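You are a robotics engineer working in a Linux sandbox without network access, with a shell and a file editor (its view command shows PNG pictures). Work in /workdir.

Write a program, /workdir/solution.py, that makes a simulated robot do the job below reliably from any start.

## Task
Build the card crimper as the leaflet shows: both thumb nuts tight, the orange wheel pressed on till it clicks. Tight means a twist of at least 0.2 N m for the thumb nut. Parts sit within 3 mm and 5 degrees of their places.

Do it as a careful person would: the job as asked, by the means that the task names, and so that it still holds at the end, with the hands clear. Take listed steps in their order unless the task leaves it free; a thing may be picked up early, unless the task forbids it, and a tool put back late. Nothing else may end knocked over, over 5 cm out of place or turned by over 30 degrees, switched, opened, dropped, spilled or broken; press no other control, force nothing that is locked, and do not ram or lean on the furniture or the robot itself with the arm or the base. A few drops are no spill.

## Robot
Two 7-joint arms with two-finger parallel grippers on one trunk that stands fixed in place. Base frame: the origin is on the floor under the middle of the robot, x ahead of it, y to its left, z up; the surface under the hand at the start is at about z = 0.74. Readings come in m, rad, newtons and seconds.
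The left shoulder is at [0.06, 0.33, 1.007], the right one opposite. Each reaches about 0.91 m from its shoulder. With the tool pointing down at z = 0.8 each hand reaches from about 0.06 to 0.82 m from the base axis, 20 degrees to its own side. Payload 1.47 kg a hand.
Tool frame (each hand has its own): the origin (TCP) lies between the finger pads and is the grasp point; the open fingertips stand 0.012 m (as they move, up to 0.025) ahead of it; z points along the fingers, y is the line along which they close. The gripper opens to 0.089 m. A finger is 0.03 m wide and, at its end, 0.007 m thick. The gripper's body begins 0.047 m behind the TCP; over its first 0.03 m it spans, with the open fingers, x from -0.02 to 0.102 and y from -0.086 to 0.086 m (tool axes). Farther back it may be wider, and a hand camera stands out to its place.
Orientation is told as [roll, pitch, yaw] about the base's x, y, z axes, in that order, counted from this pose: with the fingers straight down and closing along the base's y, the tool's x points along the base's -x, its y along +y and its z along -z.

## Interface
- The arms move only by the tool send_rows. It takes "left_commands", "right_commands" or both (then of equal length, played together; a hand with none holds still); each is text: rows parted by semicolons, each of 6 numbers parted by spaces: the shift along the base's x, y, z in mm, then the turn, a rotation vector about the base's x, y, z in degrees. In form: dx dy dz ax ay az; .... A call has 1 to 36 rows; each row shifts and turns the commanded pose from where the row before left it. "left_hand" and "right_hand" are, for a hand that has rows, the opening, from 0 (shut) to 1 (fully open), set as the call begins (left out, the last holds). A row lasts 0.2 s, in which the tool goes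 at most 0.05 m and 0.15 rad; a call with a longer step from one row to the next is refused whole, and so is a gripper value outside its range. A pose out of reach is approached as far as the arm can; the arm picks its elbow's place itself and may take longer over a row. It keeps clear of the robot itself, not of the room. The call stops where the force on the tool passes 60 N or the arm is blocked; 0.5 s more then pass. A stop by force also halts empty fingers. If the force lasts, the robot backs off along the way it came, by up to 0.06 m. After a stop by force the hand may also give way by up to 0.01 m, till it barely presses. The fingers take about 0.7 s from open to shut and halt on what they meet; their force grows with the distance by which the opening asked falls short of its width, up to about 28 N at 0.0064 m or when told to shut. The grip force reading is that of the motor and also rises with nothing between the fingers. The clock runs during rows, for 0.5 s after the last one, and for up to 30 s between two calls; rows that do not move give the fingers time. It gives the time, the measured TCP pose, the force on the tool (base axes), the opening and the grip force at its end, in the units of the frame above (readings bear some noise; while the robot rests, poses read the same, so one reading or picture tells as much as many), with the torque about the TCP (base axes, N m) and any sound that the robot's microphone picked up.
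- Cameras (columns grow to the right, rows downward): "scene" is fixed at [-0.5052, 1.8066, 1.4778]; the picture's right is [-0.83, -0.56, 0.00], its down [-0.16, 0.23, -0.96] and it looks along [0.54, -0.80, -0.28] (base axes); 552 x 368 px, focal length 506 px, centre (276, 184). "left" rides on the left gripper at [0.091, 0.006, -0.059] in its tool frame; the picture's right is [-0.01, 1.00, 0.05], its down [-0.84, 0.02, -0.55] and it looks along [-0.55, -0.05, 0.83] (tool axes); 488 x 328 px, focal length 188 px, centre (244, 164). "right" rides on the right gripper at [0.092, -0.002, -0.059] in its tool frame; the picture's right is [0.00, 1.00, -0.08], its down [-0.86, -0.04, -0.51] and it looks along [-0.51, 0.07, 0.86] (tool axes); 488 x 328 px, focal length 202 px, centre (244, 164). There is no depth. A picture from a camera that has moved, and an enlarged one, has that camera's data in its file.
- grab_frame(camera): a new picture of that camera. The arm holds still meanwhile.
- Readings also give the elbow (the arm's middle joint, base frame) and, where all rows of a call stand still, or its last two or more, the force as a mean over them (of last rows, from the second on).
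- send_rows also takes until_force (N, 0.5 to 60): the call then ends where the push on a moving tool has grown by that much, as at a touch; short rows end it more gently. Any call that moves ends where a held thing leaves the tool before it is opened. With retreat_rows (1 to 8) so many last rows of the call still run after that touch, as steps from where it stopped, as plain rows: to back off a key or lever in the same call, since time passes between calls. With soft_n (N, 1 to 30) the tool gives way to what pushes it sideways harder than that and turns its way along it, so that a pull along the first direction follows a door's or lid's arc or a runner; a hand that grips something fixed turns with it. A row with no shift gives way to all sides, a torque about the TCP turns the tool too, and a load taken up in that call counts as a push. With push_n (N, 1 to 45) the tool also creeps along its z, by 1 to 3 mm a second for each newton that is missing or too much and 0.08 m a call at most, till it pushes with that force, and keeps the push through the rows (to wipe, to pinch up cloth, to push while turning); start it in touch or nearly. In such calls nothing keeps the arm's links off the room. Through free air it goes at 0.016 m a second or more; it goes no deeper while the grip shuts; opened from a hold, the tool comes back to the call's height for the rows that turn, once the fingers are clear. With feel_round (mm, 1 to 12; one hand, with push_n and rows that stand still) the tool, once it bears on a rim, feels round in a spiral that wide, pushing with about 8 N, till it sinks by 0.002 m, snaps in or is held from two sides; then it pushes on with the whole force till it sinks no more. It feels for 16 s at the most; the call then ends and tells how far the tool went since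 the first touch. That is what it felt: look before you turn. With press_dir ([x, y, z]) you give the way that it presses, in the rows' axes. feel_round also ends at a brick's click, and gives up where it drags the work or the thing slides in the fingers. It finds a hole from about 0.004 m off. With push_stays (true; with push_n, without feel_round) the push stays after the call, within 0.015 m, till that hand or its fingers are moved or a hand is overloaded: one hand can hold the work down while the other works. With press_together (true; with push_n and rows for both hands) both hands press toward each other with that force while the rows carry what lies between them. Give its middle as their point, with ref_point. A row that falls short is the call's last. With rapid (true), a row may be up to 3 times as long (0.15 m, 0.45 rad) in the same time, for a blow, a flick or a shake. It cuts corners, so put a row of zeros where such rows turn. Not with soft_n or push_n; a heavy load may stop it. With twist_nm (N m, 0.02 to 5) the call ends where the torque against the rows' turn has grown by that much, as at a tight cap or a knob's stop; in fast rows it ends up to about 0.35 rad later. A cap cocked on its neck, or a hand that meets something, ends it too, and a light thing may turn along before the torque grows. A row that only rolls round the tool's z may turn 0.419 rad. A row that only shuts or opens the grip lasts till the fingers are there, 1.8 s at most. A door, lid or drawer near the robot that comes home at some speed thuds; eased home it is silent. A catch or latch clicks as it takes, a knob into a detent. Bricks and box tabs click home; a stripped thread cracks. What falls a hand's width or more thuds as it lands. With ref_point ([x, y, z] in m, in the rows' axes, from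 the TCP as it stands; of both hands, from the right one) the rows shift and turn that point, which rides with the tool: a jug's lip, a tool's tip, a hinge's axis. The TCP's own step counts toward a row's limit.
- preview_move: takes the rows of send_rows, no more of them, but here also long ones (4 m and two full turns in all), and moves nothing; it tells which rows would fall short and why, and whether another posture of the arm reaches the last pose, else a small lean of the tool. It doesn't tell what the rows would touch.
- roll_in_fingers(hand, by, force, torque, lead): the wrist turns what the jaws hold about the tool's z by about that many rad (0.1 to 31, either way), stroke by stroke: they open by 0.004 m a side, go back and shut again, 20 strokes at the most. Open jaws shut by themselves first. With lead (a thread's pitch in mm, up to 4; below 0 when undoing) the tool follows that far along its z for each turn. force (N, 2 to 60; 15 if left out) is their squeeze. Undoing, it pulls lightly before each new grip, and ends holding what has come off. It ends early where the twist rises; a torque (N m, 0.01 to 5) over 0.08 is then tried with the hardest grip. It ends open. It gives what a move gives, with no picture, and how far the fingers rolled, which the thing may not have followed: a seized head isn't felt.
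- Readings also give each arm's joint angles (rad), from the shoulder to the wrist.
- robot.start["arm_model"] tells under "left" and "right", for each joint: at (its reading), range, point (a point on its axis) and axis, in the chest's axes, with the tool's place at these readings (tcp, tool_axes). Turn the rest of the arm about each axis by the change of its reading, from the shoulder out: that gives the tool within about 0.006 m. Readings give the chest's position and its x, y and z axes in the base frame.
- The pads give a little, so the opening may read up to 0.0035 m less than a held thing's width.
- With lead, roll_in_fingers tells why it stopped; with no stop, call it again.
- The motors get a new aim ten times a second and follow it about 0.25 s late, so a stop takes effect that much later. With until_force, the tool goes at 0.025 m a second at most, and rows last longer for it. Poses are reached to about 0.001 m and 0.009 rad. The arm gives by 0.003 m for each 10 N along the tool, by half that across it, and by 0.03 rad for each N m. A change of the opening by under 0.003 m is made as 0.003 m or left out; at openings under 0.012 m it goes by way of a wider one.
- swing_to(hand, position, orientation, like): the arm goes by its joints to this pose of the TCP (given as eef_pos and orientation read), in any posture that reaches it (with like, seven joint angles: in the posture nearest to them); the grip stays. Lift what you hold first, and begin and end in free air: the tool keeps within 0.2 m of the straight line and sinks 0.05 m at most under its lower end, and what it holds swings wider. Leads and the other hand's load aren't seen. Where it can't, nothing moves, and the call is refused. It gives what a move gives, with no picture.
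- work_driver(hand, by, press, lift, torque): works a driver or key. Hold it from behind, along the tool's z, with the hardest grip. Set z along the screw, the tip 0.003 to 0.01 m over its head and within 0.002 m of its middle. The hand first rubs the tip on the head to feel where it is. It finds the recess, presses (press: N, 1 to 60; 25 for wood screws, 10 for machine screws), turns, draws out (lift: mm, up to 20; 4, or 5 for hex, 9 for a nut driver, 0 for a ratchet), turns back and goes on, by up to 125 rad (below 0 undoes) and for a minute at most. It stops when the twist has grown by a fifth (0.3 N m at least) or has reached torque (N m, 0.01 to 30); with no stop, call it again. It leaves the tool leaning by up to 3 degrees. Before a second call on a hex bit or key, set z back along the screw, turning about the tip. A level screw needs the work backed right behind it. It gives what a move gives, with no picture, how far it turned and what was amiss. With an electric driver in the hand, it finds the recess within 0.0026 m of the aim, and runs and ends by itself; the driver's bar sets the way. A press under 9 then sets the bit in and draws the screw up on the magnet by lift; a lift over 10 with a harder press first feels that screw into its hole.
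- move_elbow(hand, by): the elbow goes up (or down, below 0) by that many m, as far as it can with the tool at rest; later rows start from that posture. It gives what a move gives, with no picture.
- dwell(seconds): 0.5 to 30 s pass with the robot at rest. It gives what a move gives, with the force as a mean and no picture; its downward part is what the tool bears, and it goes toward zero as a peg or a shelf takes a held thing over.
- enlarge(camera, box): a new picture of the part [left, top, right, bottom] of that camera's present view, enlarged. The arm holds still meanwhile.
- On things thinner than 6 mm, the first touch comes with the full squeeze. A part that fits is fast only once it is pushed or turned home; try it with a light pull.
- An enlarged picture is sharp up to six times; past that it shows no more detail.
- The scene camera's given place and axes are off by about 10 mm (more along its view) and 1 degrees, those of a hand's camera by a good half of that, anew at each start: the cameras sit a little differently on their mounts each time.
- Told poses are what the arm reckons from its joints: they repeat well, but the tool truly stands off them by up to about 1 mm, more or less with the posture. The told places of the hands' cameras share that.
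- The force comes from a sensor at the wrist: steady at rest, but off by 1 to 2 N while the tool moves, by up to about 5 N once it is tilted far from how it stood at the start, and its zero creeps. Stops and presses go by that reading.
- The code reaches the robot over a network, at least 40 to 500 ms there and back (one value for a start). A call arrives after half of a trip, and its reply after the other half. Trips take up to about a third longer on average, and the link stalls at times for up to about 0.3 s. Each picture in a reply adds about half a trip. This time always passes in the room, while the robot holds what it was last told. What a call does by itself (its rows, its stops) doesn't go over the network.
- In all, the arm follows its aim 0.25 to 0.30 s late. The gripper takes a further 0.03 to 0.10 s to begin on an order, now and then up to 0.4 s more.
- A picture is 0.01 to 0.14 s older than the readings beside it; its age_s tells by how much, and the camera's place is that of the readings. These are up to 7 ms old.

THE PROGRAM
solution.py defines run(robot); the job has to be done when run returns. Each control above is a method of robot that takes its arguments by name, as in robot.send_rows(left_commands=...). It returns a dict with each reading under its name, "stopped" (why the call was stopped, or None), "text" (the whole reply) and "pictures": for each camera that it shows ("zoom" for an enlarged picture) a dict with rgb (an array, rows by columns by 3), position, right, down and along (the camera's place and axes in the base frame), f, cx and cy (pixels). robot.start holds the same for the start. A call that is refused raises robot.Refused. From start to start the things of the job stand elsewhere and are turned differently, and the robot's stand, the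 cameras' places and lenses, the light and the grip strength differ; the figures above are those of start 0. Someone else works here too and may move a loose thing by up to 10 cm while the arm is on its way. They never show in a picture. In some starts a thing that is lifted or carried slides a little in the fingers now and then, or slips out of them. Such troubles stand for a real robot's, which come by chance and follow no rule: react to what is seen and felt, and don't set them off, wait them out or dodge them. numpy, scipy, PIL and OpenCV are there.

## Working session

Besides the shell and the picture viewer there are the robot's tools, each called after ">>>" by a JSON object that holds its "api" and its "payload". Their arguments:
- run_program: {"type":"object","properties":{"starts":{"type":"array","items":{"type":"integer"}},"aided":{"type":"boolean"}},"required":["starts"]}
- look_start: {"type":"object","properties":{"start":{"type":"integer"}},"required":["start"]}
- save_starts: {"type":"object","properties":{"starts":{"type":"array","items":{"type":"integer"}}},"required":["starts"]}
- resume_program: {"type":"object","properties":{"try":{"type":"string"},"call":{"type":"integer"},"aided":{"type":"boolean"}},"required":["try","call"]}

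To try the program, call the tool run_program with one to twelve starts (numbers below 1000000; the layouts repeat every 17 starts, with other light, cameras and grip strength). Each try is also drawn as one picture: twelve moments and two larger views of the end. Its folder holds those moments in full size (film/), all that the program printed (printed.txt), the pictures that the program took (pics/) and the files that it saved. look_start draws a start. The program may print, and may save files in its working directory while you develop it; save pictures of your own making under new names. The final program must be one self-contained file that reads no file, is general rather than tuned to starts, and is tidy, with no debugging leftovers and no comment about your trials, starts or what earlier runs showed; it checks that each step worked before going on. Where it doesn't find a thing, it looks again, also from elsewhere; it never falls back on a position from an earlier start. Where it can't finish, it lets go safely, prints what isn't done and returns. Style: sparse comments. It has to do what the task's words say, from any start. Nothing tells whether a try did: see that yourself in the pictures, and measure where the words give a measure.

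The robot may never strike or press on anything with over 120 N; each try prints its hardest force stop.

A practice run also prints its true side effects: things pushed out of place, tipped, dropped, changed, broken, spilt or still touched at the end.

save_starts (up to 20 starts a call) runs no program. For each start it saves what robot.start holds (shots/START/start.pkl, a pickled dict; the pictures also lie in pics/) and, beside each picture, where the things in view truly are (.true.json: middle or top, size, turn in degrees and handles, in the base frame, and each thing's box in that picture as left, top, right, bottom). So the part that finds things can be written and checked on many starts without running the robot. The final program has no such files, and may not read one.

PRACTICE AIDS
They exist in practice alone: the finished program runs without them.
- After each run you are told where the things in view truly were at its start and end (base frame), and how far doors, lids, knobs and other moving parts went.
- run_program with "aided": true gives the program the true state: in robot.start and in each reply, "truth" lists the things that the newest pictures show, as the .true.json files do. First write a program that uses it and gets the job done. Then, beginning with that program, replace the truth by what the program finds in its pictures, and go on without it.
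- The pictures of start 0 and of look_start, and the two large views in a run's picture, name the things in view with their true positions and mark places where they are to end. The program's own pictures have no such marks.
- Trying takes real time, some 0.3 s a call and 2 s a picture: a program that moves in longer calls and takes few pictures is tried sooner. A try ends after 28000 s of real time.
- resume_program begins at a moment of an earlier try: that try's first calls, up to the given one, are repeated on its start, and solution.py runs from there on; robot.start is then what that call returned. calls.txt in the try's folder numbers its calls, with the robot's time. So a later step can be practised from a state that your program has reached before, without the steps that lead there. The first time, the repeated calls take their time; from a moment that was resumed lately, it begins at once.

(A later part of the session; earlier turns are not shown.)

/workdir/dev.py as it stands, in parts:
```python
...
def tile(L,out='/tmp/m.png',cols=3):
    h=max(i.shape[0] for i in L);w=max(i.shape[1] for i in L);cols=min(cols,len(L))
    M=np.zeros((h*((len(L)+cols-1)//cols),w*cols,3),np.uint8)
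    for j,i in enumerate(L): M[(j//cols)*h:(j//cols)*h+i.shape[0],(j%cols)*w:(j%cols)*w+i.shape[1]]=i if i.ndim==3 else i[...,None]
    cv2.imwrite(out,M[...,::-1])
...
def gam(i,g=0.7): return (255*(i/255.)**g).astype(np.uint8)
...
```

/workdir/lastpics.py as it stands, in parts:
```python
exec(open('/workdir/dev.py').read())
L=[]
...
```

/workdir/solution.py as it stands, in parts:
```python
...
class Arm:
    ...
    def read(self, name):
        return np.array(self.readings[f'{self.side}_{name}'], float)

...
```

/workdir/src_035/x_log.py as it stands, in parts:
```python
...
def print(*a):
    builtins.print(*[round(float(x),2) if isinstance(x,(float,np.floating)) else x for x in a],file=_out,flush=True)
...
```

View /tmp/m.png

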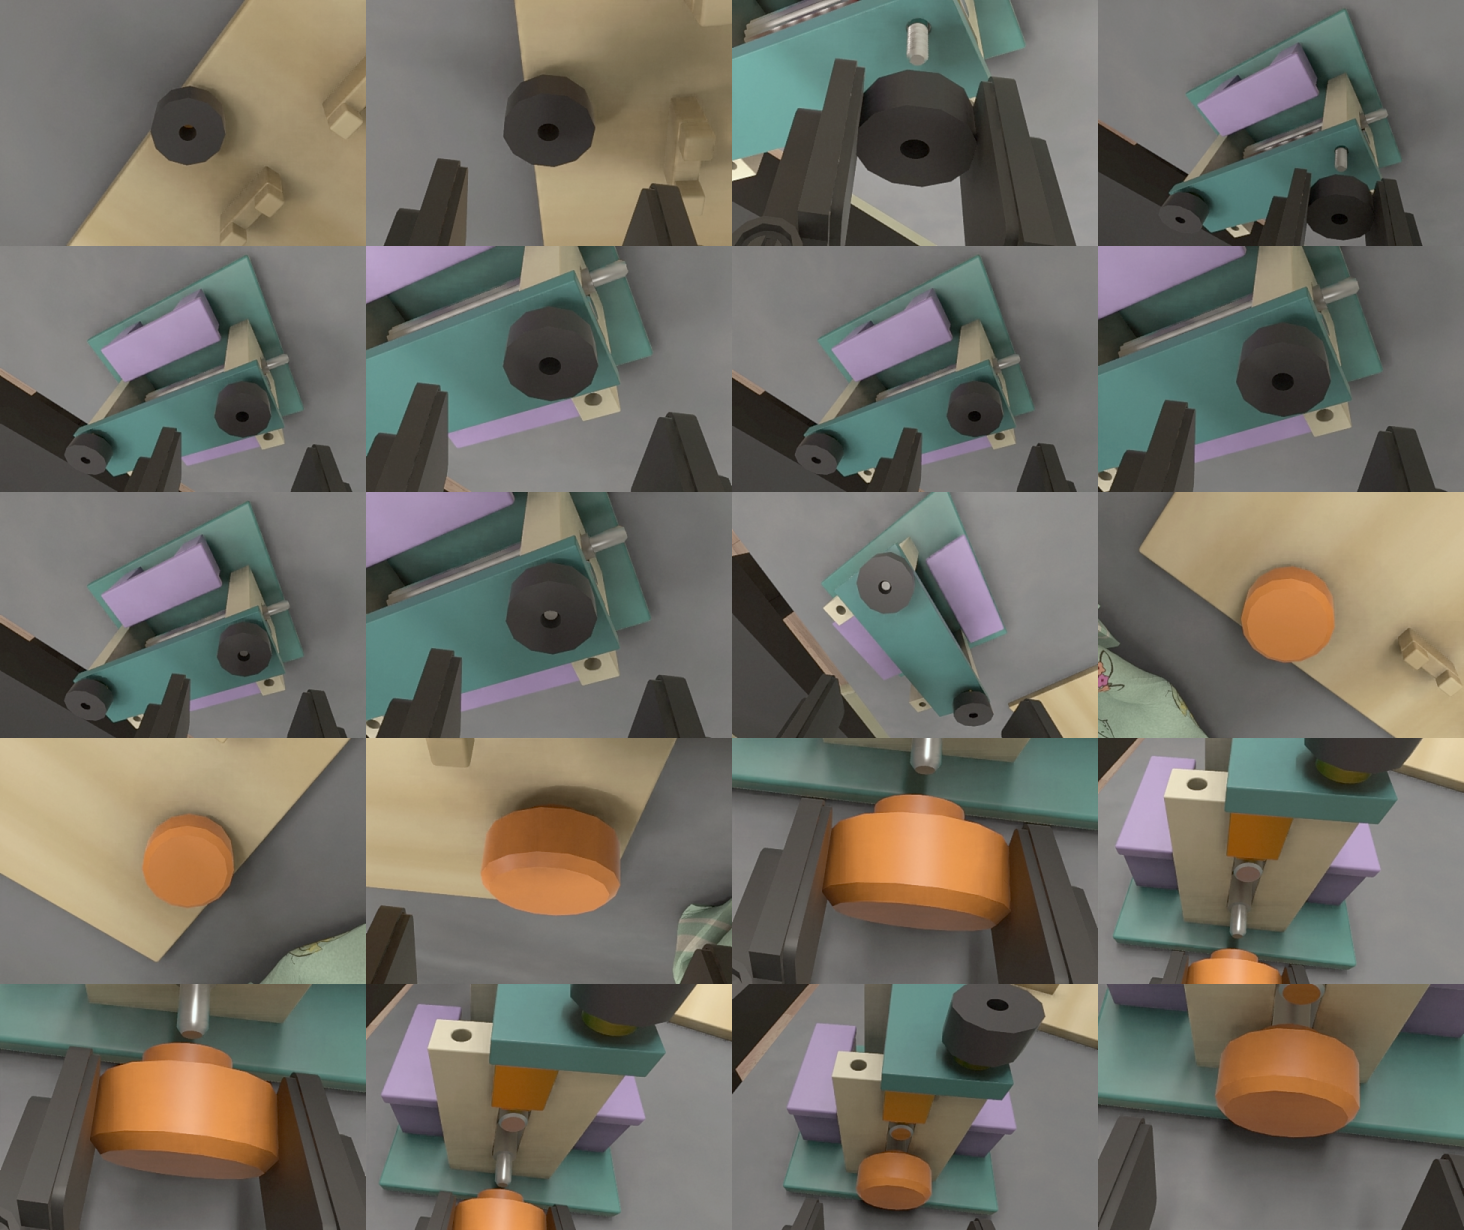

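>>> {"api": "run_program", "payload": {"starts": [298,299,300,301,302,303,304,305,306,307,308]}}

```text
start 298: the program ran to its end; ended at 1339 s after 493 calls; force stops 0; side effects: none; picture: runs/038_start298/film.png
truly, at the start (base frame, m): crimper base middle [0.624, -0.108, 0.787], turned -101.0 degrees; slotted cheek middle [0.661, 0.225, 0.779], turned -117.0 degrees; bearing block middle [0.614, -0.393, 0.751], turned -86.0 degrees; feed table middle [0.656, 0.059, 0.755], turned 72.0 degrees; slotted cheek middle [0.664, 0.15, 0.779], turned 150.0 degrees; bearing block middle [0.787, -0.284, 0.742], turned 98.0 degrees; feed table middle [0.605, 0.173, 0.759], turned 113.0 degrees; long drive roller middle [0.732, -0.375, 0.758], turned 9.0 degrees; red roller middle [0.67, -0.377, 0.758], turned -171.0 degrees; top bar middle [0.517, 0.163, 0.755], turned 83.0 degrees; thumb nut middle [0.544, -0.251, 0.739], turned 167.0 degrees; thumb nut middle [0.583, -0.479, 0.748], turned 178.0 degrees; hand wheel middle [0.69, -0.236, 0.743], turned -38.0 degrees; peg board middle [0.605, 0.159, 0.741], turned -81.0 degrees; roller board middle [0.652, -0.38, 0.746], turned -81.0 degrees
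truly, at the end (base frame, m): crimper base middle [0.424, -0.119, 0.787], turned -81.0 degrees; slotted cheek middle [0.417, -0.068, 0.782], turned 99.0 degrees; bearing block middle [0.417, -0.068, 0.81], turned -81.0 degrees; feed table middle [0.474, -0.112, 0.761], turned 99.0 degrees; slotted cheek middle [0.432, -0.171, 0.782], turned 98.0 degrees; bearing block middle [0.432, -0.171, 0.81], turned 98.0 degrees; feed table middle [0.374, -0.127, 0.761], turned 99.0 degrees; long drive roller middle [0.426, -0.128, 0.769], turned 8.0 degrees; red roller middle [0.425, -0.12, 0.793], turned 8.0 degrees; top bar middle [0.435, -0.118, 0.825], turned -81.0 degrees; thumb nut middle [0.437, -0.065, 0.837], turned 30.0 degrees; thumb nut middle [0.453, -0.168, 0.837], turned 41.0 degrees; hand wheel middle [0.435, -0.194, 0.769], turned 8.0 degrees; peg board middle [0.605, 0.159, 0.741], turned -81.0 degrees; roller board middle [0.652, -0.38, 0.746], turned -81.0 degrees
The crimper is built: both nuts are tight and the wheel has clicked on.

start 299: the program ran to its end; ended at 1518 s after 631 calls; force stops 0; side effects: none; picture: runs/038_start299/film.png
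truly, at the start (base frame, m): crimper base middle [0.628, 0.0, 0.801], turned -121.0 degrees; slotted cheek middle [0.771, 0.319, 0.794], turned 7.0 degrees; bearing block middle [0.627, -0.345, 0.765], turned 111.0 degrees; feed table middle [0.755, 0.121, 0.769], turned -27.0 degrees; slotted cheek middle [0.762, 0.227, 0.794], turned 45.0 degrees; bearing block middle [0.556, -0.149, 0.757], turned -60.0 degrees; feed table middle [0.704, 0.287, 0.773], turned 83.0 degrees; long drive roller middle [0.731, -0.309, 0.773], turned -2.0 degrees; red roller middle [0.671, -0.299, 0.773], turned -2.0 degrees; top bar middle [0.608, 0.259, 0.769], turned 95.0 degrees; thumb nut middle [0.759, -0.179, 0.754], turned 114.0 degrees; thumb nut middle [0.503, -0.297, 0.754], turned -170.0 degrees; hand wheel middle [0.506, -0.359, 0.758], turned -95.0 degrees; peg board middle [0.703, 0.251, 0.756], turned -89.0 degrees
truly, at the end (base frame, m): crimper base middle [0.431, -0.001, 0.801], turned -82.0 degrees; slotted cheek middle [0.438, -0.052, 0.796], turned -83.0 degrees; bearing block middle [0.438, -0.052, 0.824], turned 97.0 degrees; feed table middle [0.48, 0.005, 0.776], turned -82.0 degrees; slotted cheek middle [0.424, 0.05, 0.796], turned -82.0 degrees; bearing block middle [0.424, 0.05, 0.824], turned -82.0 degrees; feed table middle [0.381, -0.007, 0.776], turned -82.0 degrees; long drive roller middle [0.432, -0.008, 0.783], turned 8.0 degrees; red roller middle [0.431, -0.001, 0.807], turned 8.0 degrees; top bar middle [0.441, 0.001, 0.839], turned -82.0 degrees; thumb nut middle [0.458, -0.049, 0.851], turned -118.0 degrees; thumb nut middle [0.444, 0.052, 0.851], turned 56.0 degrees; hand wheel middle [0.441, -0.073, 0.783], turned 8.0 degrees;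 green tea towel middle [0.573, -0.523, 0.766], its own corners [[0.457, -0.555, 0.757], [0.54, -0.479, 0.747], [0.649, -0.505, 0.747], [0.618, -0.66, 0.747]], 31% lying open; roller board middle [0.653, -0.298, 0.761], turned -92.0 degrees
Trouble: the cheek slipped out of the fingers.
Trouble: the cheek is not at its place.
Trouble: the block is not where it was.
Trouble: the block slipped out of the fingers.
The crimper is built: both nuts are tight and the wheel has clicked on.

start 300: the program ran to its end; ended at 1212 s after 489 calls; force stops 0; side effects: none; picture: runs/038_start300/film.png
truly, at the start (base frame, m): crimper base middle [0.558, 0.002, 0.807], turned 32.0 degrees; slotted cheek middle [0.677, 0.358, 0.798], turned -5.0 degrees; bearing block middle [0.518, -0.256, 0.766], turned 61.0 degrees; feed table middle [0.695, 0.205, 0.775], turned 32.0 degrees; slotted cheek middle [0.676, 0.278, 0.798], turned 127.0 degrees; bearing block middle [0.487, -0.232, 0.766], turned 92.0 degrees; feed table middle [0.582, 0.335, 0.775], turned 76.0 degrees; long drive roller middle [0.681, -0.247, 0.774], turned 15.0 degrees; red roller middle [0.612, -0.257, 0.774], turned 15.0 degrees; top bar middle [0.494, 0.287, 0.77], turned -49.0 degrees; thumb nut middle [0.564, -0.364, 0.762], turned 29.0 degrees; thumb nut middle [0.699, -0.168, 0.762], turned 92.0 degrees; hand wheel middle [0.491, -0.358, 0.766], turned 31.0 degrees; roller board middle [0.592, -0.262, 0.76], turned -75.0 degrees; peg board middle [0.6, 0.28, 0.755], turned -83.0 degrees
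truly, at the end (base frame, m): crimper base middle [0.391, 0.021, 0.807], turned -78.0 degrees; slotted cheek middle [0.404, -0.037, 0.801], turned -78.0 degrees; bearing block middle [0.404, -0.037, 0.833], turned -78.0 degrees; feed table middle [0.447, 0.034, 0.778], turned 102.0 degrees; slotted cheek middle [0.378, 0.079, 0.801], turned -78.0 degrees; bearing block middle [0.378, 0.079, 0.833], turned -78.0 degrees; feed table middle [0.335, 0.009, 0.778], turned 102.0 degrees; long drive roller middle [0.393, 0.013, 0.786], turned 12.0 degrees; red roller middle [0.391, 0.021, 0.814], turned 12.0 degrees; top bar middle [0.403, 0.023, 0.851], turned -77.0 degrees; thumb nut middle [0.427, -0.031, 0.864], turned 82.0 degrees; hand wheel middle [0.409, -0.061, 0.786], turned -168.0 degrees; green tea towel middle [0.572, -0.518, 0.763], its own corners [[0.46, -0.563, 0.754], [0.535, -0.478, 0.744], [0.646, -0.493, 0.744], [0.631, -0.65, 0.745]], 31% lying open; peg board middle [0.6, 0.28, 0.755], turned -83.0 degrees; roller board middle [0.592, -0.262, 0.76], turned -75.0 degrees
The crimper is built: both nuts are tight and the wheel has clicked on.

start 301: the program ran to its end; ended at 1456 s after 602 calls; force stops 0; side effects: none; picture: runs/038_start301/film.png
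truly, at the start (base frame, m): crimper base middle [0.528, 0.053, 0.789], turned -123.0 degrees; slotted cheek middle [0.681, 0.378, 0.781], turned 156.0 degrees; bearing block middle [0.811, -0.161, 0.743], turned -173.0 degrees; feed table middle [0.682, 0.231, 0.76], turned 53.0 degrees; slotted cheek middle [0.684, 0.304, 0.781], turned -53.0 degrees; bearing block middle [0.501, -0.219, 0.751], turned -151.0 degrees; feed table middle [0.594, 0.367, 0.76], turned -103.0 degrees; long drive roller middle [0.694, -0.193, 0.759], turned 8.0 degrees; red roller middle [0.63, -0.194, 0.759], turned -172.0 degrees; top bar middle [0.5, 0.328, 0.756], turned -110.0 degrees; thumb nut middle [0.624, -0.095, 0.748], turned 6.0 degrees; thumb nut middle [0.502, -0.086, 0.739], turned 93.0 degrees; hand wheel middle [0.537, -0.326, 0.747], turned -61.0 degrees; peg board middle [0.606, 0.31, 0.741], turned -91.0 degrees; roller board middle [0.611, -0.197, 0.746], turned -82.0 degrees
truly, at the end (base frame, m): crimper base middle [0.387, 0.052, 0.789], turned -81.0 degrees; slotted cheek middle [0.396, -0.001, 0.784], turned -81.0 degrees; bearing block middle [0.396, -0.001, 0.813], turned 99.0 degrees; feed table middle [0.439, 0.06, 0.763], turned -82.0 degrees; slotted cheek middle [0.379, 0.106, 0.784], turned -81.0 degrees; bearing block middle [0.379, 0.106, 0.813], turned -81.0 degrees; feed table middle [0.336, 0.045, 0.763], turned 99.0 degrees; long drive roller middle [0.388, 0.045, 0.77], turned -171.0 degrees; red roller middle [0.387, 0.052, 0.796], turned -171.0 degrees; top bar middle [0.398, 0.054, 0.829], turned -81.0 degrees; thumb nut middle [0.417, 0.002, 0.841], turned -117.0 degrees; thumb nut middle [0.4, 0.109, 0.841], turned -49.0 degrees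; hand wheel middle [0.399, -0.023, 0.77], turned 9.0 degrees; peg board middle [0.606, 0.31, 0.741], turned -91.0 degrees; roller board middle [0.611, -0.197, 0.746], turned -82.0 degrees
Trouble: the cheek slipped out of the fingers.
Trouble: the cheek is not at its place.
Trouble: the cheek slipped out of the fingers.
Trouble: the nut is not where it was.
The crimper is built: both nuts are tight and the wheel has clicked on.

start 302: the program ran to its end; ended at 1235 s after 493 calls; force stops 0; side effects: none; picture: runs/038_start302/film.png
truly, at the start (base frame, m): crimper base middle [0.603, -0.043, 0.808], turned -84.0 degrees; slotted cheek middle [0.734, 0.33, 0.8], turned -90.0 degrees; bearing block middle [0.758, -0.149, 0.768], turned 154.0 degrees; feed table middle [0.743, 0.17, 0.777], turned -147.0 degrees; slotted cheek middle [0.724, 0.234, 0.8], turned 172.0 degrees; bearing block middle [0.553, -0.368, 0.758], turned 29.0 degrees; feed table middle [0.643, 0.35, 0.777], turned 89.0 degrees; long drive roller middle [0.775, -0.255, 0.776], turned 11.0 degrees; red roller middle [0.705, -0.261, 0.776], turned -169.0 degrees; top bar middle [0.578, 0.264, 0.772], turned 95.0 degrees; thumb nut middle [0.564, -0.225, 0.764], turned 145.0 degrees; thumb nut middle [0.632, -0.249, 0.764], turned -133.0 degrees; hand wheel middle [0.699, -0.373, 0.768], turned 38.0 degrees; green tea towel middle [0.651, -0.527, 0.766], its own corners [[0.54, -0.574, 0.757], [0.614, -0.487, 0.746], [0.725, -0.5, 0.746], [0.714, -0.658, 0.747]], 31% lying open
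truly, at the end (base frame, m): crimper base middle [0.411, -0.023, 0.808], turned -77.0 degrees; slotted cheek middle [0.424, -0.08, 0.803], turned 103.0 degrees; bearing block middle [0.424, -0.08, 0.834], turned 102.0 degrees; feed table middle [0.466, -0.01, 0.78], turned 103.0 degrees; slotted cheek middle [0.399, 0.034, 0.803], turned 103.0 degrees; bearing block middle [0.399, 0.034, 0.834], turned 102.0 degrees; feed table middle [0.356, -0.036, 0.78], turned -77.0 degrees; long drive roller middle [0.413, -0.031, 0.788], turned -167.0 degrees; red roller middle [0.412, -0.022, 0.816], turned 13.0 degrees; top bar middle [0.423, -0.021, 0.852], turned -78.0 degrees; thumb nut middle [0.421, 0.039, 0.865], turned -111.0 degrees; thumb nut middle [0.447, -0.075, 0.865], turned -19.0 degrees; hand wheel middle [0.43, -0.104, 0.788], turned 13.0 degrees; green tea towel middle [0.651, -0.527, 0.766], its own corners [[0.54, -0.574, 0.757], [0.614, -0.487, 0.746], [0.725, -0.5, 0.746], [0.714, -0.658, 0.747]], 31% lying open; peg board middle [0.66, 0.265, 0.757], turned -89.0 degrees
The crimper is built: both nuts are tight and the wheel has clicked on.

start 303: the program ran to its end; ended at 1298 s after 533 calls; force stops 0; side effects: none; picture: runs/038_start303/film.png
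truly, at the start (base frame, m): crimper base middle [0.592, -0.013, 0.8], turned -137.0 degrees; slotted cheek middle [0.715, 0.331, 0.793], turned 63.0 degrees; bearing block middle [0.541, -0.183, 0.765], turned -21.0 degrees; feed table middle [0.749, 0.097, 0.764], turned -64.0 degrees; slotted cheek middle [0.699, 0.244, 0.793], turned -146.0 degrees; bearing block middle [0.629, -0.15, 0.755], turned -172.0 degrees; feed table middle [0.643, 0.305, 0.772], turned -106.0 degrees; long drive roller middle [0.721, -0.281, 0.772], turned -3.0 degrees; red roller middle [0.662, -0.27, 0.772], turned 177.0 degrees; top bar middle [0.563, 0.303, 0.768], turned -108.0 degrees; thumb nut middle [0.72, -0.146, 0.753], turned -84.0 degrees; thumb nut middle [0.56, -0.299, 0.762], turned 46.0 degrees; hand wheel middle [0.585, -0.352, 0.765], turned -133.0 degrees; peg board middle [0.637, 0.279, 0.755], turned -108.0 degrees
truly, at the end (base frame, m): crimper base middle [0.398, -0.002, 0.8], turned -81.0 degrees; slotted cheek middle [0.405, -0.053, 0.795], turned -81.0 degrees; bearing block middle [0.391, 0.048, 0.823], turned -81.0 degrees; feed table middle [0.446, 0.005, 0.775], turned -81.0 degrees; slotted cheek middle [0.39, 0.049, 0.795], turned 99.0 degrees; bearing block middle [0.405, -0.053, 0.823], turned 99.0 degrees; feed table middle [0.349, -0.009, 0.775], turned 99.0 degrees; long drive roller middle [0.399, -0.01, 0.782], turned -172.0 degrees; red roller middle [0.398, -0.003, 0.806], turned -172.0 degrees; top bar middle [0.408, -0.001, 0.838], turned -81.0 degrees; thumb nut middle [0.426, -0.049, 0.85], turned 100.0 degrees; thumb nut middle [0.41, 0.051, 0.85], turned -94.0 degrees; hand wheel middle [0.408, -0.075, 0.782], turned 9.0 degrees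; green tea towel middle [0.617, -0.513, 0.765], its own corners [[0.504, -0.554, 0.756], [0.581, -0.471, 0.746], [0.692, -0.489, 0.746], [0.673, -0.646, 0.747]], 31% lying open; peg board middle [0.638, 0.279, 0.755], turned -108.0 degrees; roller board middle [0.643, -0.269, 0.76], turned -94.0 degrees
The crimper is built: both nuts are tight and the wheel has clicked on.

start 304: the program ran to its end; ended at 1196 s after 496 calls; force stops 0; side effects: none; picture: runs/038_start304/film.png
truly, at the start (base frame, m): crimper base middle [0.62, -0.026, 0.798], turned 176.0 degrees; slotted cheek middle [0.739, 0.316, 0.79], turned -137.0 degrees; bearing block middle [0.581, -0.195, 0.758], turned 132.0 degrees; feed table middle [0.675, 0.099, 0.762], turned 154.0 degrees; slotted cheek middle [0.731, 0.209, 0.79], turned 82.0 degrees; bearing block middle [0.752, -0.186, 0.758], turned -57.0 degrees; feed table middle [0.672, 0.298, 0.767], turned -96.0 degrees; long drive roller middle [0.751, -0.301, 0.767], turned -1.0 degrees; red roller middle [0.682, -0.292, 0.767], turned 179.0 degrees; top bar middle [0.591, 0.257, 0.762], turned 84.0 degrees; thumb nut middle [0.541, -0.185, 0.754], turned 38.0 degrees; thumb nut middle [0.695, -0.19, 0.754], turned 96.0 degrees; hand wheel middle [0.565, -0.364, 0.759], turned 75.0 degrees; peg board middle [0.67, 0.241, 0.747], turned -94.0 degrees; roller board middle [0.662, -0.291, 0.752], turned -91.0 degrees
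truly, at the end (base frame, m): crimper base middle [0.428, -0.003, 0.798], turned -82.0 degrees; slotted cheek middle [0.435, -0.061, 0.793], turned -82.0 degrees; bearing block middle [0.419, 0.055, 0.824], turned 98.0 degrees; feed table middle [0.483, 0.005, 0.77], turned -82.0 degrees; slotted cheek middle [0.419, 0.055, 0.793], turned -82.0 degrees; bearing block middle [0.435, -0.061, 0.824], turned 98.0 degrees; feed table middle [0.372, -0.011, 0.77], turned -82.0 degrees; long drive roller middle [0.428, -0.011, 0.778], turned 8.0 degrees; red roller middle [0.427, -0.002, 0.806], turned -172.0 degrees; top bar middle [0.439, -0.001, 0.842], turned -82.0 degrees; thumb nut middle [0.442, 0.058, 0.855], turned -23.0 degrees; thumb nut middle [0.459, -0.058, 0.855], turned 74.0 degrees; hand wheel middle [0.439, -0.085, 0.778], turned -172.0 degrees; green tea towel middle [0.618, -0.554, 0.756], its own corners [[0.504, -0.595, 0.747], [0.582, -0.513, 0.737], [0.692, -0.531, 0.737], [0.674, -0.688, 0.737]], 31% lying open
The crimper is built: both nuts are tight and the wheel has clicked on.

start 305: the program ran to its end; ended at 1296 s after 496 calls; force stops 0; side effects: none; picture: runs/038_start305/film.png
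truly, at the start (base frame, m): crimper base middle [0.543, 0.042, 0.807], turned 14.0 degrees; slotted cheek middle [0.669, 0.361, 0.799], turned 63.0 degrees; bearing block middle [0.559, -0.131, 0.77], turned 170.0 degrees; feed table middle [0.651, 0.235, 0.778], turned -79.0 degrees; slotted cheek middle [0.689, 0.287, 0.799], turned -177.0 degrees; bearing block middle [0.555, -0.184, 0.77], turned 134.0 degrees; feed table middle [0.73, 0.203, 0.775], turned -66.0 degrees; long drive roller middle [0.689, -0.229, 0.778], turned 4.0 degrees; red roller middle [0.626, -0.225, 0.778], turned -176.0 degrees; top bar middle [0.538, 0.266, 0.774], turned -75.0 degrees; thumb nut middle [0.685, -0.13, 0.766], turned 3.0 degrees; thumb nut middle [0.74, -0.128, 0.758], turned -161.0 degrees; hand wheel middle [0.56, -0.343, 0.762], turned 80.0 degrees; peg board middle [0.618, 0.287, 0.76], turned -75.0 degrees; roller board middle [0.607, -0.226, 0.765], turned -86.0 degrees
truly, at the end (base frame, m): crimper base middle [0.391, 0.028, 0.807], turned -79.0 degrees; slotted cheek middle [0.38, 0.081, 0.802], turned -79.0 degrees; bearing block middle [0.4, -0.025, 0.83], turned 101.0 degrees; feed table middle [0.34, 0.018, 0.781], turned -78.0 degrees; slotted cheek middle [0.401, -0.024, 0.802], turned 101.0 degrees; bearing block middle [0.38, 0.08, 0.83], turned 101.0 degrees; feed table middle [0.441, 0.038, 0.781], turned -79.0 degrees; long drive roller middle [0.392, 0.02, 0.788], turned 11.0 degrees; red roller middle [0.39, 0.027, 0.813], turned 11.0 degrees; top bar middle [0.401, 0.03, 0.847], turned -79.0 degrees; thumb nut middle [0.401, 0.085, 0.859], turned -10.0 degrees; thumb nut middle [0.422, -0.02, 0.859], turned 20.0 degrees; hand wheel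 middle [0.405, -0.048, 0.788], turned -169.0 degrees; green tea towel middle [0.585, -0.479, 0.77], its own corners [[0.472, -0.519, 0.761], [0.55, -0.436, 0.75], [0.66, -0.456, 0.75], [0.64, -0.613, 0.751]], 31% lying open; roller board middle [0.608, -0.228, 0.765], turned -85.0 degrees; peg board middle [0.618, 0.287, 0.76], turned -75.0 degrees
The crimper is built: both nuts are tight and the wheel has clicked on.

start 306: the program ran to its end; ended at 1516 s after 637 calls; force stops 0; side effects: none; picture: runs/038_start306/film.png
truly, at the start (base frame, m): crimper base middle [0.645, 0.112, 0.802], turned 105.0 degrees; slotted cheek middle [0.677, 0.424, 0.794], turned -118.0 degrees; bearing block middle [0.727, -0.254, 0.762], turned 95.0 degrees; feed table middle [0.671, 0.226, 0.763], turned -165.0 degrees; slotted cheek middle [0.692, 0.341, 0.794], turned 52.0 degrees; bearing block middle [0.595, -0.071, 0.762], turned 3.0 degrees; feed table middle [0.599, 0.379, 0.771], turned 100.0 degrees; long drive roller middle [0.755, -0.161, 0.771], turned 10.0 degrees; red roller middle [0.687, -0.165, 0.771], turned -170.0 degrees; top bar middle [0.536, 0.337, 0.766], turned 128.0 degrees; thumb nut middle [0.566, -0.112, 0.759], turned 96.0 degrees; thumb nut middle [0.579, -0.265, 0.759], turned 4.0 degrees; hand wheel middle [0.603, -0.199, 0.763], turned 60.0 degrees; peg board middle [0.612, 0.354, 0.751], turned -84.0 degrees
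truly, at the end (base frame, m): crimper base middle [0.452, 0.115, 0.802], turned -82.0 degrees; slotted cheek middle [0.444, 0.173, 0.797], turned -82.0 degrees; bearing block middle [0.46, 0.058, 0.828], turned 98.0 degrees; feed table middle [0.508, 0.123, 0.774], turned -82.0 degrees; slotted cheek middle [0.46, 0.058, 0.797], turned 98.0 degrees; bearing block middle [0.444, 0.173, 0.828], turned 98.0 degrees; feed table middle [0.397, 0.108, 0.774], turned -82.0 degrees; long drive roller middle [0.453, 0.108, 0.782], turned 8.0 degrees; red roller middle [0.452, 0.115, 0.809], turned 8.0 degrees; top bar middle [0.463, 0.117, 0.845], turned -82.0 degrees; thumb nut middle [0.467, 0.176, 0.858], turned 118.0 degrees; thumb nut middle [0.483, 0.061, 0.858], turned 51.0 degrees; hand wheel middle [0.463, 0.035, 0.782], turned -172.0 degrees; peg board middle [0.612, 0.354, 0.751], turned -84.0 degrees; green tea towel middle [0.666, -0.406, 0.76], its own corners [[0.559, -0.46, 0.751], [0.626, -0.369, 0.741], [0.738, -0.374, 0.741], [0.737, -0.532, 0.741]], 31% lying open
Trouble: the block slipped out of the fingers.
Trouble: the feed table slipped out of the fingers.
The crimper is built: both nuts are tight and the wheel has clicked on.

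start 307: the program ran to its end; ended at 1262 s after 500 calls; force stops 0; side effects: none; picture: runs/038_start307/film.png
truly, at the start (base frame, m): crimper base middle [0.658, 0.017, 0.803], turned -1.0 degrees; slotted cheek middle [0.734, 0.337, 0.794], turned 19.0 degrees; bearing block middle [0.611, -0.163, 0.753], turned 158.0 degrees; feed table middle [0.692, 0.163, 0.772], turned 39.0 degrees; slotted cheek middle [0.75, 0.266, 0.794], turned 103.0 degrees; bearing block middle [0.73, -0.382, 0.763], turned 128.0 degrees; feed table middle [0.636, 0.32, 0.772], turned 107.0 degrees; long drive roller middle [0.815, -0.253, 0.771], turned 18.0 degrees; red roller middle [0.748, -0.266, 0.771], turned -162.0 degrees; top bar middle [0.593, 0.223, 0.767], turned 151.0 degrees; thumb nut middle [0.86, -0.148, 0.75], turned -23.0 degrees; thumb nut middle [0.682, -0.23, 0.759], turned 151.0 degrees; hand wheel middle [0.659, -0.349, 0.763], turned 63.0 degrees; peg board middle [0.676, 0.259, 0.752], turned -77.0 degrees
truly, at the end (base frame, m): crimper base middle [0.469, -0.002, 0.803], turned -76.0 degrees; slotted cheek middle [0.455, 0.054, 0.798], turned -75.0 degrees; bearing block middle [0.455, 0.054, 0.829], turned 105.0 degrees; feed table middle [0.523, 0.012, 0.775], turned -76.0 degrees; slotted cheek middle [0.483, -0.059, 0.798], turned 104.0 degrees; bearing block middle [0.484, -0.058, 0.829], turned 104.0 degrees; feed table middle [0.415, -0.017, 0.775], turned 105.0 degrees; long drive roller middle [0.471, -0.01, 0.783], turned -166.0 degrees; red roller middle [0.469, -0.002, 0.81], turned -166.0 degrees; top bar middle [0.48, 0.0, 0.846], turned -76.0 degrees; thumb nut middle [0.505, -0.053, 0.859], turned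 -160.0 degrees; thumb nut middle [0.477, 0.059, 0.859], turned 12.0 degrees; hand wheel middle [0.49, -0.082, 0.783], turned -165.0 degrees
The crimper is built: both nuts are tight and the wheel has clicked on.

start 308: the program ran to its end; ended at 1443 s after 494 calls; force stops 0; side effects: none; picture: runs/038_start308/film.png
truly, at the start (base frame, m): crimper base middle [0.563, -0.048, 0.805], turned -48.0 degrees; slotted cheek middle [0.694, 0.263, 0.796], turned 148.0 degrees; bearing block middle [0.518, -0.318, 0.764], turned 71.0 degrees; feed table middle [0.63, 0.135, 0.773], turned 137.0 degrees; slotted cheek middle [0.68, 0.177, 0.796], turned 77.0 degrees; bearing block middle [0.57, -0.22, 0.764], turned 114.0 degrees; feed table middle [0.578, 0.235, 0.773], turned 83.0 degrees; long drive roller middle [0.68, -0.306, 0.773], turned 14.0 degrees; red roller middle [0.61, -0.315, 0.773], turned -166.0 degrees; top bar middle [0.511, 0.225, 0.768], turned 80.0 degrees; thumb nut middle [0.656, -0.187, 0.76], turned -91.0 degrees; thumb nut middle [0.496, -0.269, 0.76], turned -57.0 degrees; hand wheel middle [0.558, -0.421, 0.765], turned -71.0 degrees; peg board middle [0.609, 0.205, 0.753], turned -103.0 degrees; roller board middle [0.59, -0.32, 0.758], turned -76.0 degrees
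truly, at the end (base frame, m): crimper base middle [0.386, -0.056, 0.805], turned -77.0 degrees; slotted cheek middle [0.399, -0.114, 0.799], turned 103.0 degrees; feed table middle [0.441, -0.044, 0.776], turned 103.0 degrees; slotted cheek middle [0.373, 0.001, 0.799], turned 103.0 degrees; bearing block middle [0.4, -0.114, 0.831], turned 103.0 degrees; feed table middle [0.331, -0.069, 0.776], turned 103.0 degrees; long drive roller middle [0.388, -0.064, 0.784], turned 13.0 degrees; red roller middle [0.386, -0.056, 0.812], turned 13.0 degrees; top bar middle [0.398, -0.054, 0.848], turned -77.0 degrees; thumb nut middle [0.422, -0.109, 0.862], turned -150.0 degrees; hand wheel middle [0.405, -0.138, 0.784], turned 13.0 degrees; green tea towel middle [0.554, -0.567, 0.762], its own corners [[0.44, -0.607, 0.753], [0.518, -0.525, 0.742], [0.629, -0.545, 0.742], [0.608, -0.702, 0.743]], 31% lying open; roller board middle [0.59, -0.32, 0.758], turned -76.0 degrees; peg board middle [0.609, 0.205, 0.753], turned -103.0 degrees
The crimper is built: both nuts are tight and the wheel has clicked on.
```

```bash
cd /workdir && sed -n 777,977p solution.py
```

```text
# ---------------------------------------------------------------- arms

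DOWN = np.diag([-1.0, 1.0, -1.0, 1.0])
OPEN = 88.9


def upright_tool(position, yaw):
    return shift(*position) @ turn(yaw * Z) @ DOWN


def glide(start, goal, stride, swing=8.0, eased=False):
    """Poses on the straight way from start to goal, one for each row."""
    way = between(start, goal)
    count = int(max(norm(way[:3]) / stride, norm(way[3:]) / swing)) + 1
    pace = np.r_[0.3, 0.65, np.ones(count - 1), 0.65, 0.3] if eased and count > 1 else np.ones(count)
    return [nudged(start, t * way) for t in np.cumsum(pace) / pace.sum()]


class Arm:
    def __init__(self, robot, side, readings):
        self.robot, self.side, self.readings = robot, side, readings
        self.sign = 1 if side == 'left' else -1
        model = robot.start['arm_model'][side]
        chest = shift(*np.array(readings['chest position']) * 1000)
        self.points, self.axes = apply(chest, np.array(model['point']) * 1000), unit(np.array(model['axis']))
        self.zero, self.limits = np.array(model['at']), np.array(model['range'])
        self.tcp = chest @ frame(np.array(model['tcp']) * 1000, model['tool_axes'][2], model['tool_axes'][1])
        self.offset = np.eye(4)
        self.aim = self.pose
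        self.told_mount = inv(self.pose) @ camera_pose(robot.start['pictures'][side])
        self.mount, self.hues = self.told_mount, []
        self.load, self.width, self.heard, self.parked = None, 0.0, '', False

    def read(self, name):
        return np.array(self.readings[f'{self.side}_{name}'], float)

    @property
    def pose(self):
        T = shift(*self.read('eef_pos') * 1000)
        T[:3, :3] = Rotation.from_euler('xyz', self.read('orientation')).as_matrix()
        return self.offset @ T @ DOWN

    @property
    def gap(self):
        return float(self.read('finger_gap')) * 1000

    @property
    def joints(self):
        return self.read('joint angles')

    def bodies(self, tool):
        """The gripper and what it holds, at this pose."""
        return gripper(tool, self.gap) + ([(self.load.shape, tool @ self.load.pose)] if self.load else [])

    def bottom(self, tool):
        return corners(self.bodies(tool))[:, 2].min()

    def call(self, control, **arguments):
        try:
            reply = getattr(self.robot, control)(**arguments)
        except self.robot.Refused as refusal:
            raise Refused(f'the {self.side} arm refused {control}: {refusal}')
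        self.readings.update(reply)
        self.heard += reply.get('heard') or ''
        if self.load and (self.gap < self.width - 6 or 'held thing left' in (reply['stopped'] or '')):
            self.aim = self.pose
            self.load.pose, kind, self.load = self.pose @ self.load.pose, self.load.kind, None
            raise Lost(f'the {kind} slipped out of the fingers')
        return reply

    def heard_click(self):
        return 'snap' in self.heard or 'click' in self.heard

    def chain(self, joints):
        T, points, axes = np.eye(4), [], []
        for point, axis, change in zip(self.points, self.axes, np.degrees(joints - self.zero)):
            points.append(apply(T, point))
            axes.append(T[:3, :3] @ axis)
            hinge = turn(axis * change)
            hinge[:3, 3] = point - hinge[:3, :3] @ point
            T = T @ hinge
        return T @ self.tcp, np.array(points), np.array(axes)

    def posture(self, goal):
        """Joint angles that reach the goal with the elbow up and with room at every joint, or None."""
        wrist = apply(goal, (0, 0, -240)) - self.points[0]
        if not 200 < norm(wrist) < 730:
            return None
        joints = np.array([-self.sign * np.radians(heading(wrist)), 0.2, 0, 1.7, 0, 1.25, 0])
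        joints[6] = np.radians(self.sign * rotvec(goal @ inv(self.chain(joints)[0]))[2])
        for _ in range(12):
            tool, points, axes = self.chain(joints)
            miss = between(tool, goal)
            if norm(miss) < 0.5:
                joints[6] = np.radians(wrap(np.degrees(joints[6])))
                free = np.all((joints > self.limits[:, 0] + 0.2) & (joints < self.limits[:, 1] - 0.2))
                return joints if free and joints[3] > 0.65 and joints[5] > 0.15 else None
            J = np.c_[np.cross(axes, tool[:3, 3] - points) / 300, axes].T * [1, 1, 0, 1, 1, 1, 1]
            step = J.T @ np.linalg.solve(J @ J.T + 1e-3 * np.eye(6), miss * np.repeat([1 / 300, np.pi / 180], 3))
            joints = joints + step / max(1.0, norm(step) / 0.8)
        return None

    def can_follow(self, poses):
        postures = [None if pose is None else self.posture(pose) for pose in poses]
        return all(p is not None for p in postures) and abs(np.diff(postures, axis=0)).max() < 1.5

    def outward(self, point):
        return unit((point - self.points[0]) * [1, 1, 0])

    def strain(self, tool):
        """How awkward a pose is: leaning, or with the camera turned toward the shoulder."""
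        return lean(tool) + angle(tool[:3, 0], self.outward(tool[:3, 3])) / 30

    def send(self, poses, gap=None, rest=0, **options):
        """Plays the poses as rows. Returns why they were stopped, or None."""
        poses = list(poses)
        poses += [poses[-1] if poses else self.aim] * rest
        if gap is not None:
            options[f'{self.side}_hand'] = float(np.clip(gap / OPEN, 0, 1))
        for first in range(0, len(poses), 36):
            rows, aims = [], [self.aim]
            for pose in poses[first:first + 36]:
                rows.append(np.round(between(aims[-1], pose), 1) + 0.0)
                aims.append(nudged(aims[-1], rows[-1]))
            self.aim = aims[-1]
            text = '; '.join(' '.join(f'{v:.1f}' for v in row) for row in rows)
            reply = self.call('send_rows', **{f'{self.side}_commands': text}, **options)
            stopped = reply['stopped'] or ('out of reach' if 'out of reach' in reply['text'] else None)
            if stopped:
                self.aim = self.pose
                touch = re.search(r"row (\d+).*on the row's line", stopped)
                if touch:
                    end, way = aims[int(touch[1])], unit(np.sum(rows[:int(touch[1])][-3:], axis=0)[:3])
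                    self.aim = shift(*way * (between(end, self.pose)[:3] @ way)) @ end
                return stopped
        return None

    def move(self, goal, stride=30.0, rest=0, gap=None):
        """A straight move through free air."""
        stopped = self.send(glide(self.aim, goal, stride, eased=True), gap, rest)
        if stopped and norm(between(self.pose, goal)) > 5:
            raise Failed(f'the {self.side} arm did not arrive: {stopped}')

    def unwind(self, goal):
        """Rolls the hand back to a pose, the way round that its last joint allows."""
        half = self.chain((self.joints + self.posture(goal)) / 2)[0]
        half = goal @ turn(rotvec(inv(goal) @ half) * Z)
        if self.send(glide(self.aim, half, 4) + glide(half, goal, 4)):
            raise Failed(f'the {self.side} hand did not roll back')

    def swing(self, goal, joints):
        """A long move, made by the joints so that the elbow stays up."""
        position, orientation = (goal - self.offset)[:3, 3] / 1000, Rotation.from_matrix((goal @ DOWN)[:3, :3])
        reply = self.call('swing_to', hand=self.side, position=position.tolist(),
                          orientation=orientation.as_euler('xyz').tolist(), like=joints.tolist())
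        self.aim = self.pose
        if norm(between(self.pose, goal)) > 8:
            raise Failed(f'the {self.side} arm did not arrive: {reply["stopped"]}')

    def vantage(self, target, yaw, distance, lowest, slant=28.0):
        """A reachable pose from which the camera sees the target, leaning toward the shoulder if need be."""
        sight = self.mount[:3, 3] + distance * (turn(-slant * Y)[:3, 2])
        for lean, spin in itertools.product(range(0, 50, 6), (0, 15, -15, 30, -30)):
            leaning = turn(lean * np.cross(self.outward(target), Z))
            pose = shift(*target) @ leaning @ turn((yaw + spin) * Z) @ DOWN @ shift(*-sight)
            pose[2, 3] = max(pose[2, 3], lowest)
            if self.posture(pose) is not None:
                return pose
        raise Failed('no place to look from')

    def grip(self, gap, rest=4):
        return self.send([], gap, rest)

    def relax(self):
        """Takes the load off a hand that presses on something."""
        force = self.read('contact_force')
        if norm(force) > 7:
            self.send([shift(*force * 0.15) @ self.aim])

    def feel_round(self):
        self.send([], rest=1, push_n=5, feel_round=4, press_dir=[0, 0, -1])
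        self.aim = self.pose

    def roll(self, radians, lead, torque):
        """Rolls a nut in the fingers. Tells whether the torque was reached."""
        reply = self.call('roll_in_fingers', hand=self.side, by=radians, lead=lead, torque=torque)
        self.aim = self.pose
        return 'rose to the torque' in (reply['stopped'] or '')

    def look(self, points, limit=4.0):
        """A picture, enlarged round these points."""
        full = self.robot.start['pictures'][self.side]
        size = np.array(full['rgb'].shape[1::-1], float)
        local = apply(inv(self.pose @ self.mount), points)
        pixels = np.clip(local[:, :2] / np.maximum(local[:, 2:], 1) * full['f'] + [full['cx'], full['cy']], 0, size)
        extent = np.ceil(size * np.clip(((np.ptp(pixels, axis=0) + 12) / size).max(), 1 / limit, 0.94))
        corner = np.clip(np.round((pixels.min(0) + pixels.max(0) - extent) / 2), 0, size - extent)
        reply = self.robot.enlarge(camera=self.side, box=[int(v) for v in (*corner, *corner + extent)])
        return View(reply['pictures']['zoom'], self)
```

```bash
cd /workdir && export OMP_NUM_THREADS=1 OPENBLAS_NUM_THREADS=1 && cat > hidden.py <<'E'
exec(open('/workdir/dev.py').read())
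L=[]
def add(f,t):
    im=np.ascontiguousarray(gam(cv2.imread(f)[...,::-1])); cv2.putText(im,t,(8,28),0,0.9,(255,255,0),2); L.append(im)
for d in ['037_start290','037_start291','037_start292','037_start295','038_start308']:
    best=[]
    for f in sorted(glob.glob(f'runs/{d}/pics/*_zoom.png')):
        h=cv2.cvtColor(cv2.imread(f),cv2.COLOR_BGR2HSV); H,S=h[...,0],h[...,1]
        red=(((H<5)|(H>170))&(S>140)).sum(); pur=((H>120)&(H<160)&(S>50)&(h[...,2]>70)).sum(); teal=((H>70)&(H<105)&(S>80)).sum()
        if pur>3000 and teal>5000: best.append((red,f))
    add(max(best)[1],d[-3:]+' blocks')
for d in ['037_start287','038_start300','038_start308']:
    calls=[l.split() for l in open(f'runs/{d}/calls.txt') if l[0].isdigit()]
    last=max(i for i,c in enumerate(calls) if 'roll_in_fingers' in c)
    n=sum('enlarge' in c for c in calls[last:])
    add(sorted(glob.glob(f'runs/{d}/pics/*_zoom.png'))[-n],d[-3:]+' nuts')
tile(L,cols=3)
E
python hidden.py; grep -n "TWIST" solution.py | head -2; cmp solution.py runs/038_start308/solution.py && echo same; cat runs/03[78]_*/printed.txt | sort | uniq -c; grep -l slipped runs/03[78]_*/printed.txt; cp solution.py solution_final_038.py
```

```text
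1006:THREAD, TWIST, NUT_GAP = 1.0, 0.3, 42.0
1749:                arm.roll(-6, -THREAD, 2 * TWIST)
same
     22 The crimper is built: both nuts are tight and the wheel has clicked on.
      1 Trouble: the block is not at its place.
      1 Trouble: the block is not where it was.
      5 Trouble: the block slipped out of the fingers.
      2 Trouble: the cheek is not at its place.
      3 Trouble: the cheek slipped out of the fingers.
      1 Trouble: the feed table slipped out of the fingers.
      2 Trouble: the nut is not where it was.
      1 Trouble: the nut was not gripped.
      1 Trouble: the top bar slipped out of the fingers.
      1 Trouble: the wheel is not where it was.
runs/037_start294/printed.txt
runs/037_start297/printed.txt
runs/038_start299/printed.txt
runs/038_start301/printed.txt
runs/038_start306/printed.txt
```

View /tmp/m.png

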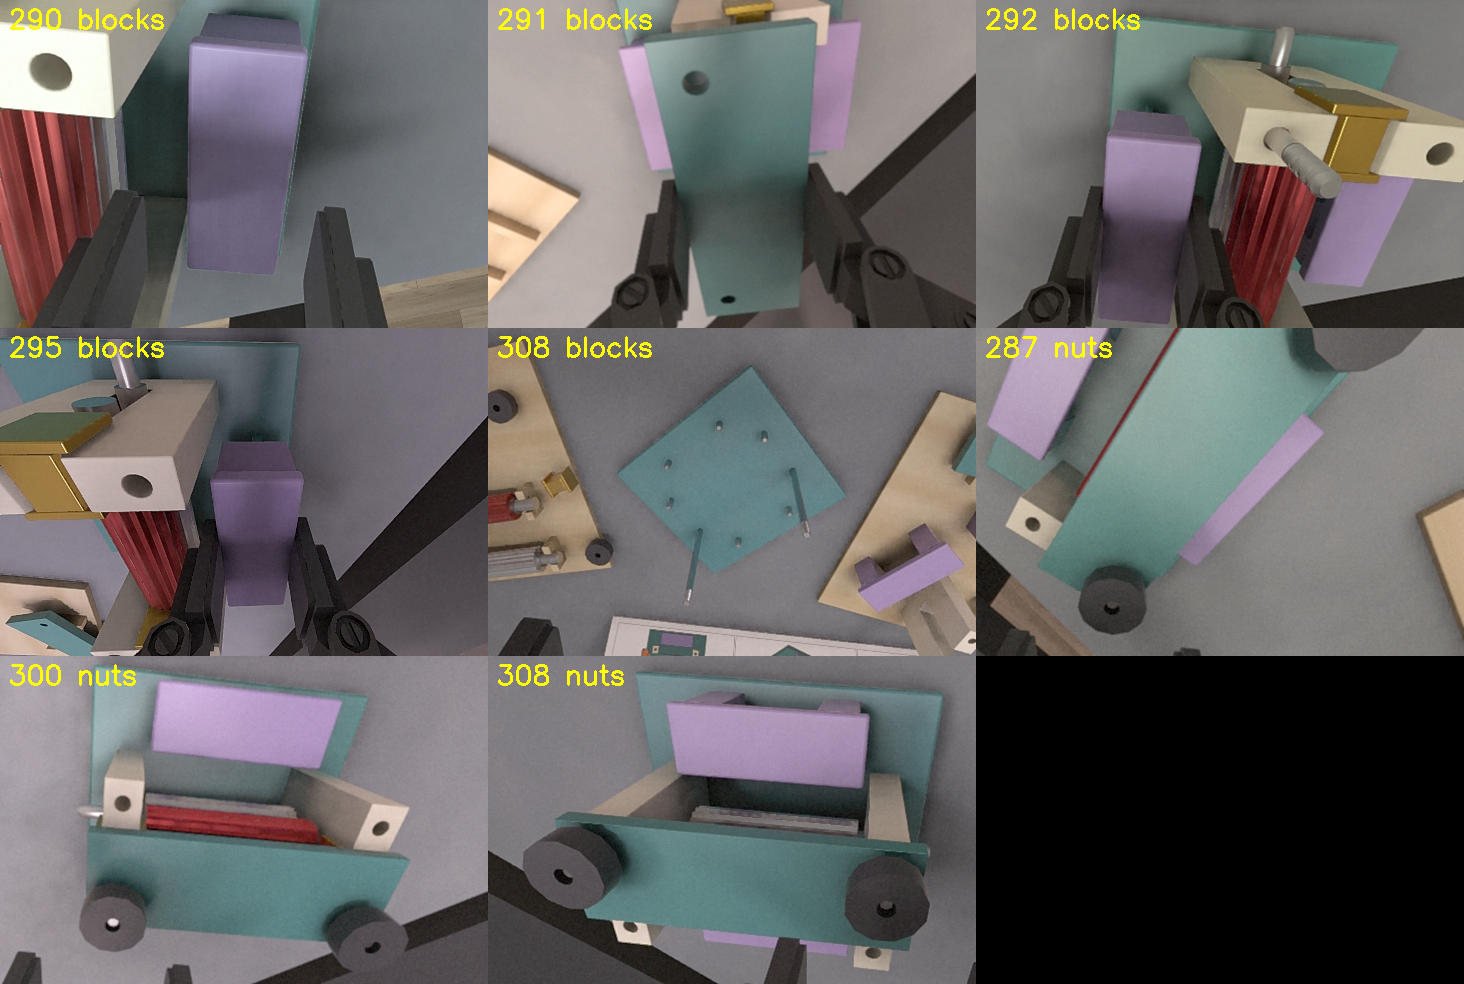

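```bash
cd /workdir && export OMP_NUM_THREADS=1 OPENBLAS_NUM_THREADS=1 && cat > hidden.py <<'E'
exec(open('/workdir/dev.py').read())
rows=[]
for d in ['037_start290','037_start291','037_start292','037_start295','038_start308']:
    F=sorted(glob.glob(f'runs/{d}/pics/*_zoom.png'))
    n=[int(f[-12:-9]) for f in F]
    pairs=[i for i in range(len(F)-1) if n[i+1]==n[i]+1]
    print(d,len(pairs))
    row=[]
    for i in (pairs[-20],pairs[-18]):
        for k in (0,1):
            im=np.ascontiguousarray(cv2.resize(gam(cv2.imread(F[i+k])[...,::-1]),(366,246))); cv2.putText(im,d[-3:]+' #'+str(n[i+k]),(6,22),0,0.7,(255,255,0),2); row.append(im)
    rows.append(np.hstack(row))
cv2.imwrite('/tmp/m.png',np.vstack(rows)[...,::-1])
E
python hidden.py
```

```text
037_start290 36
037_start291 35
037_start292 35
037_start295 34
038_start308 35
```

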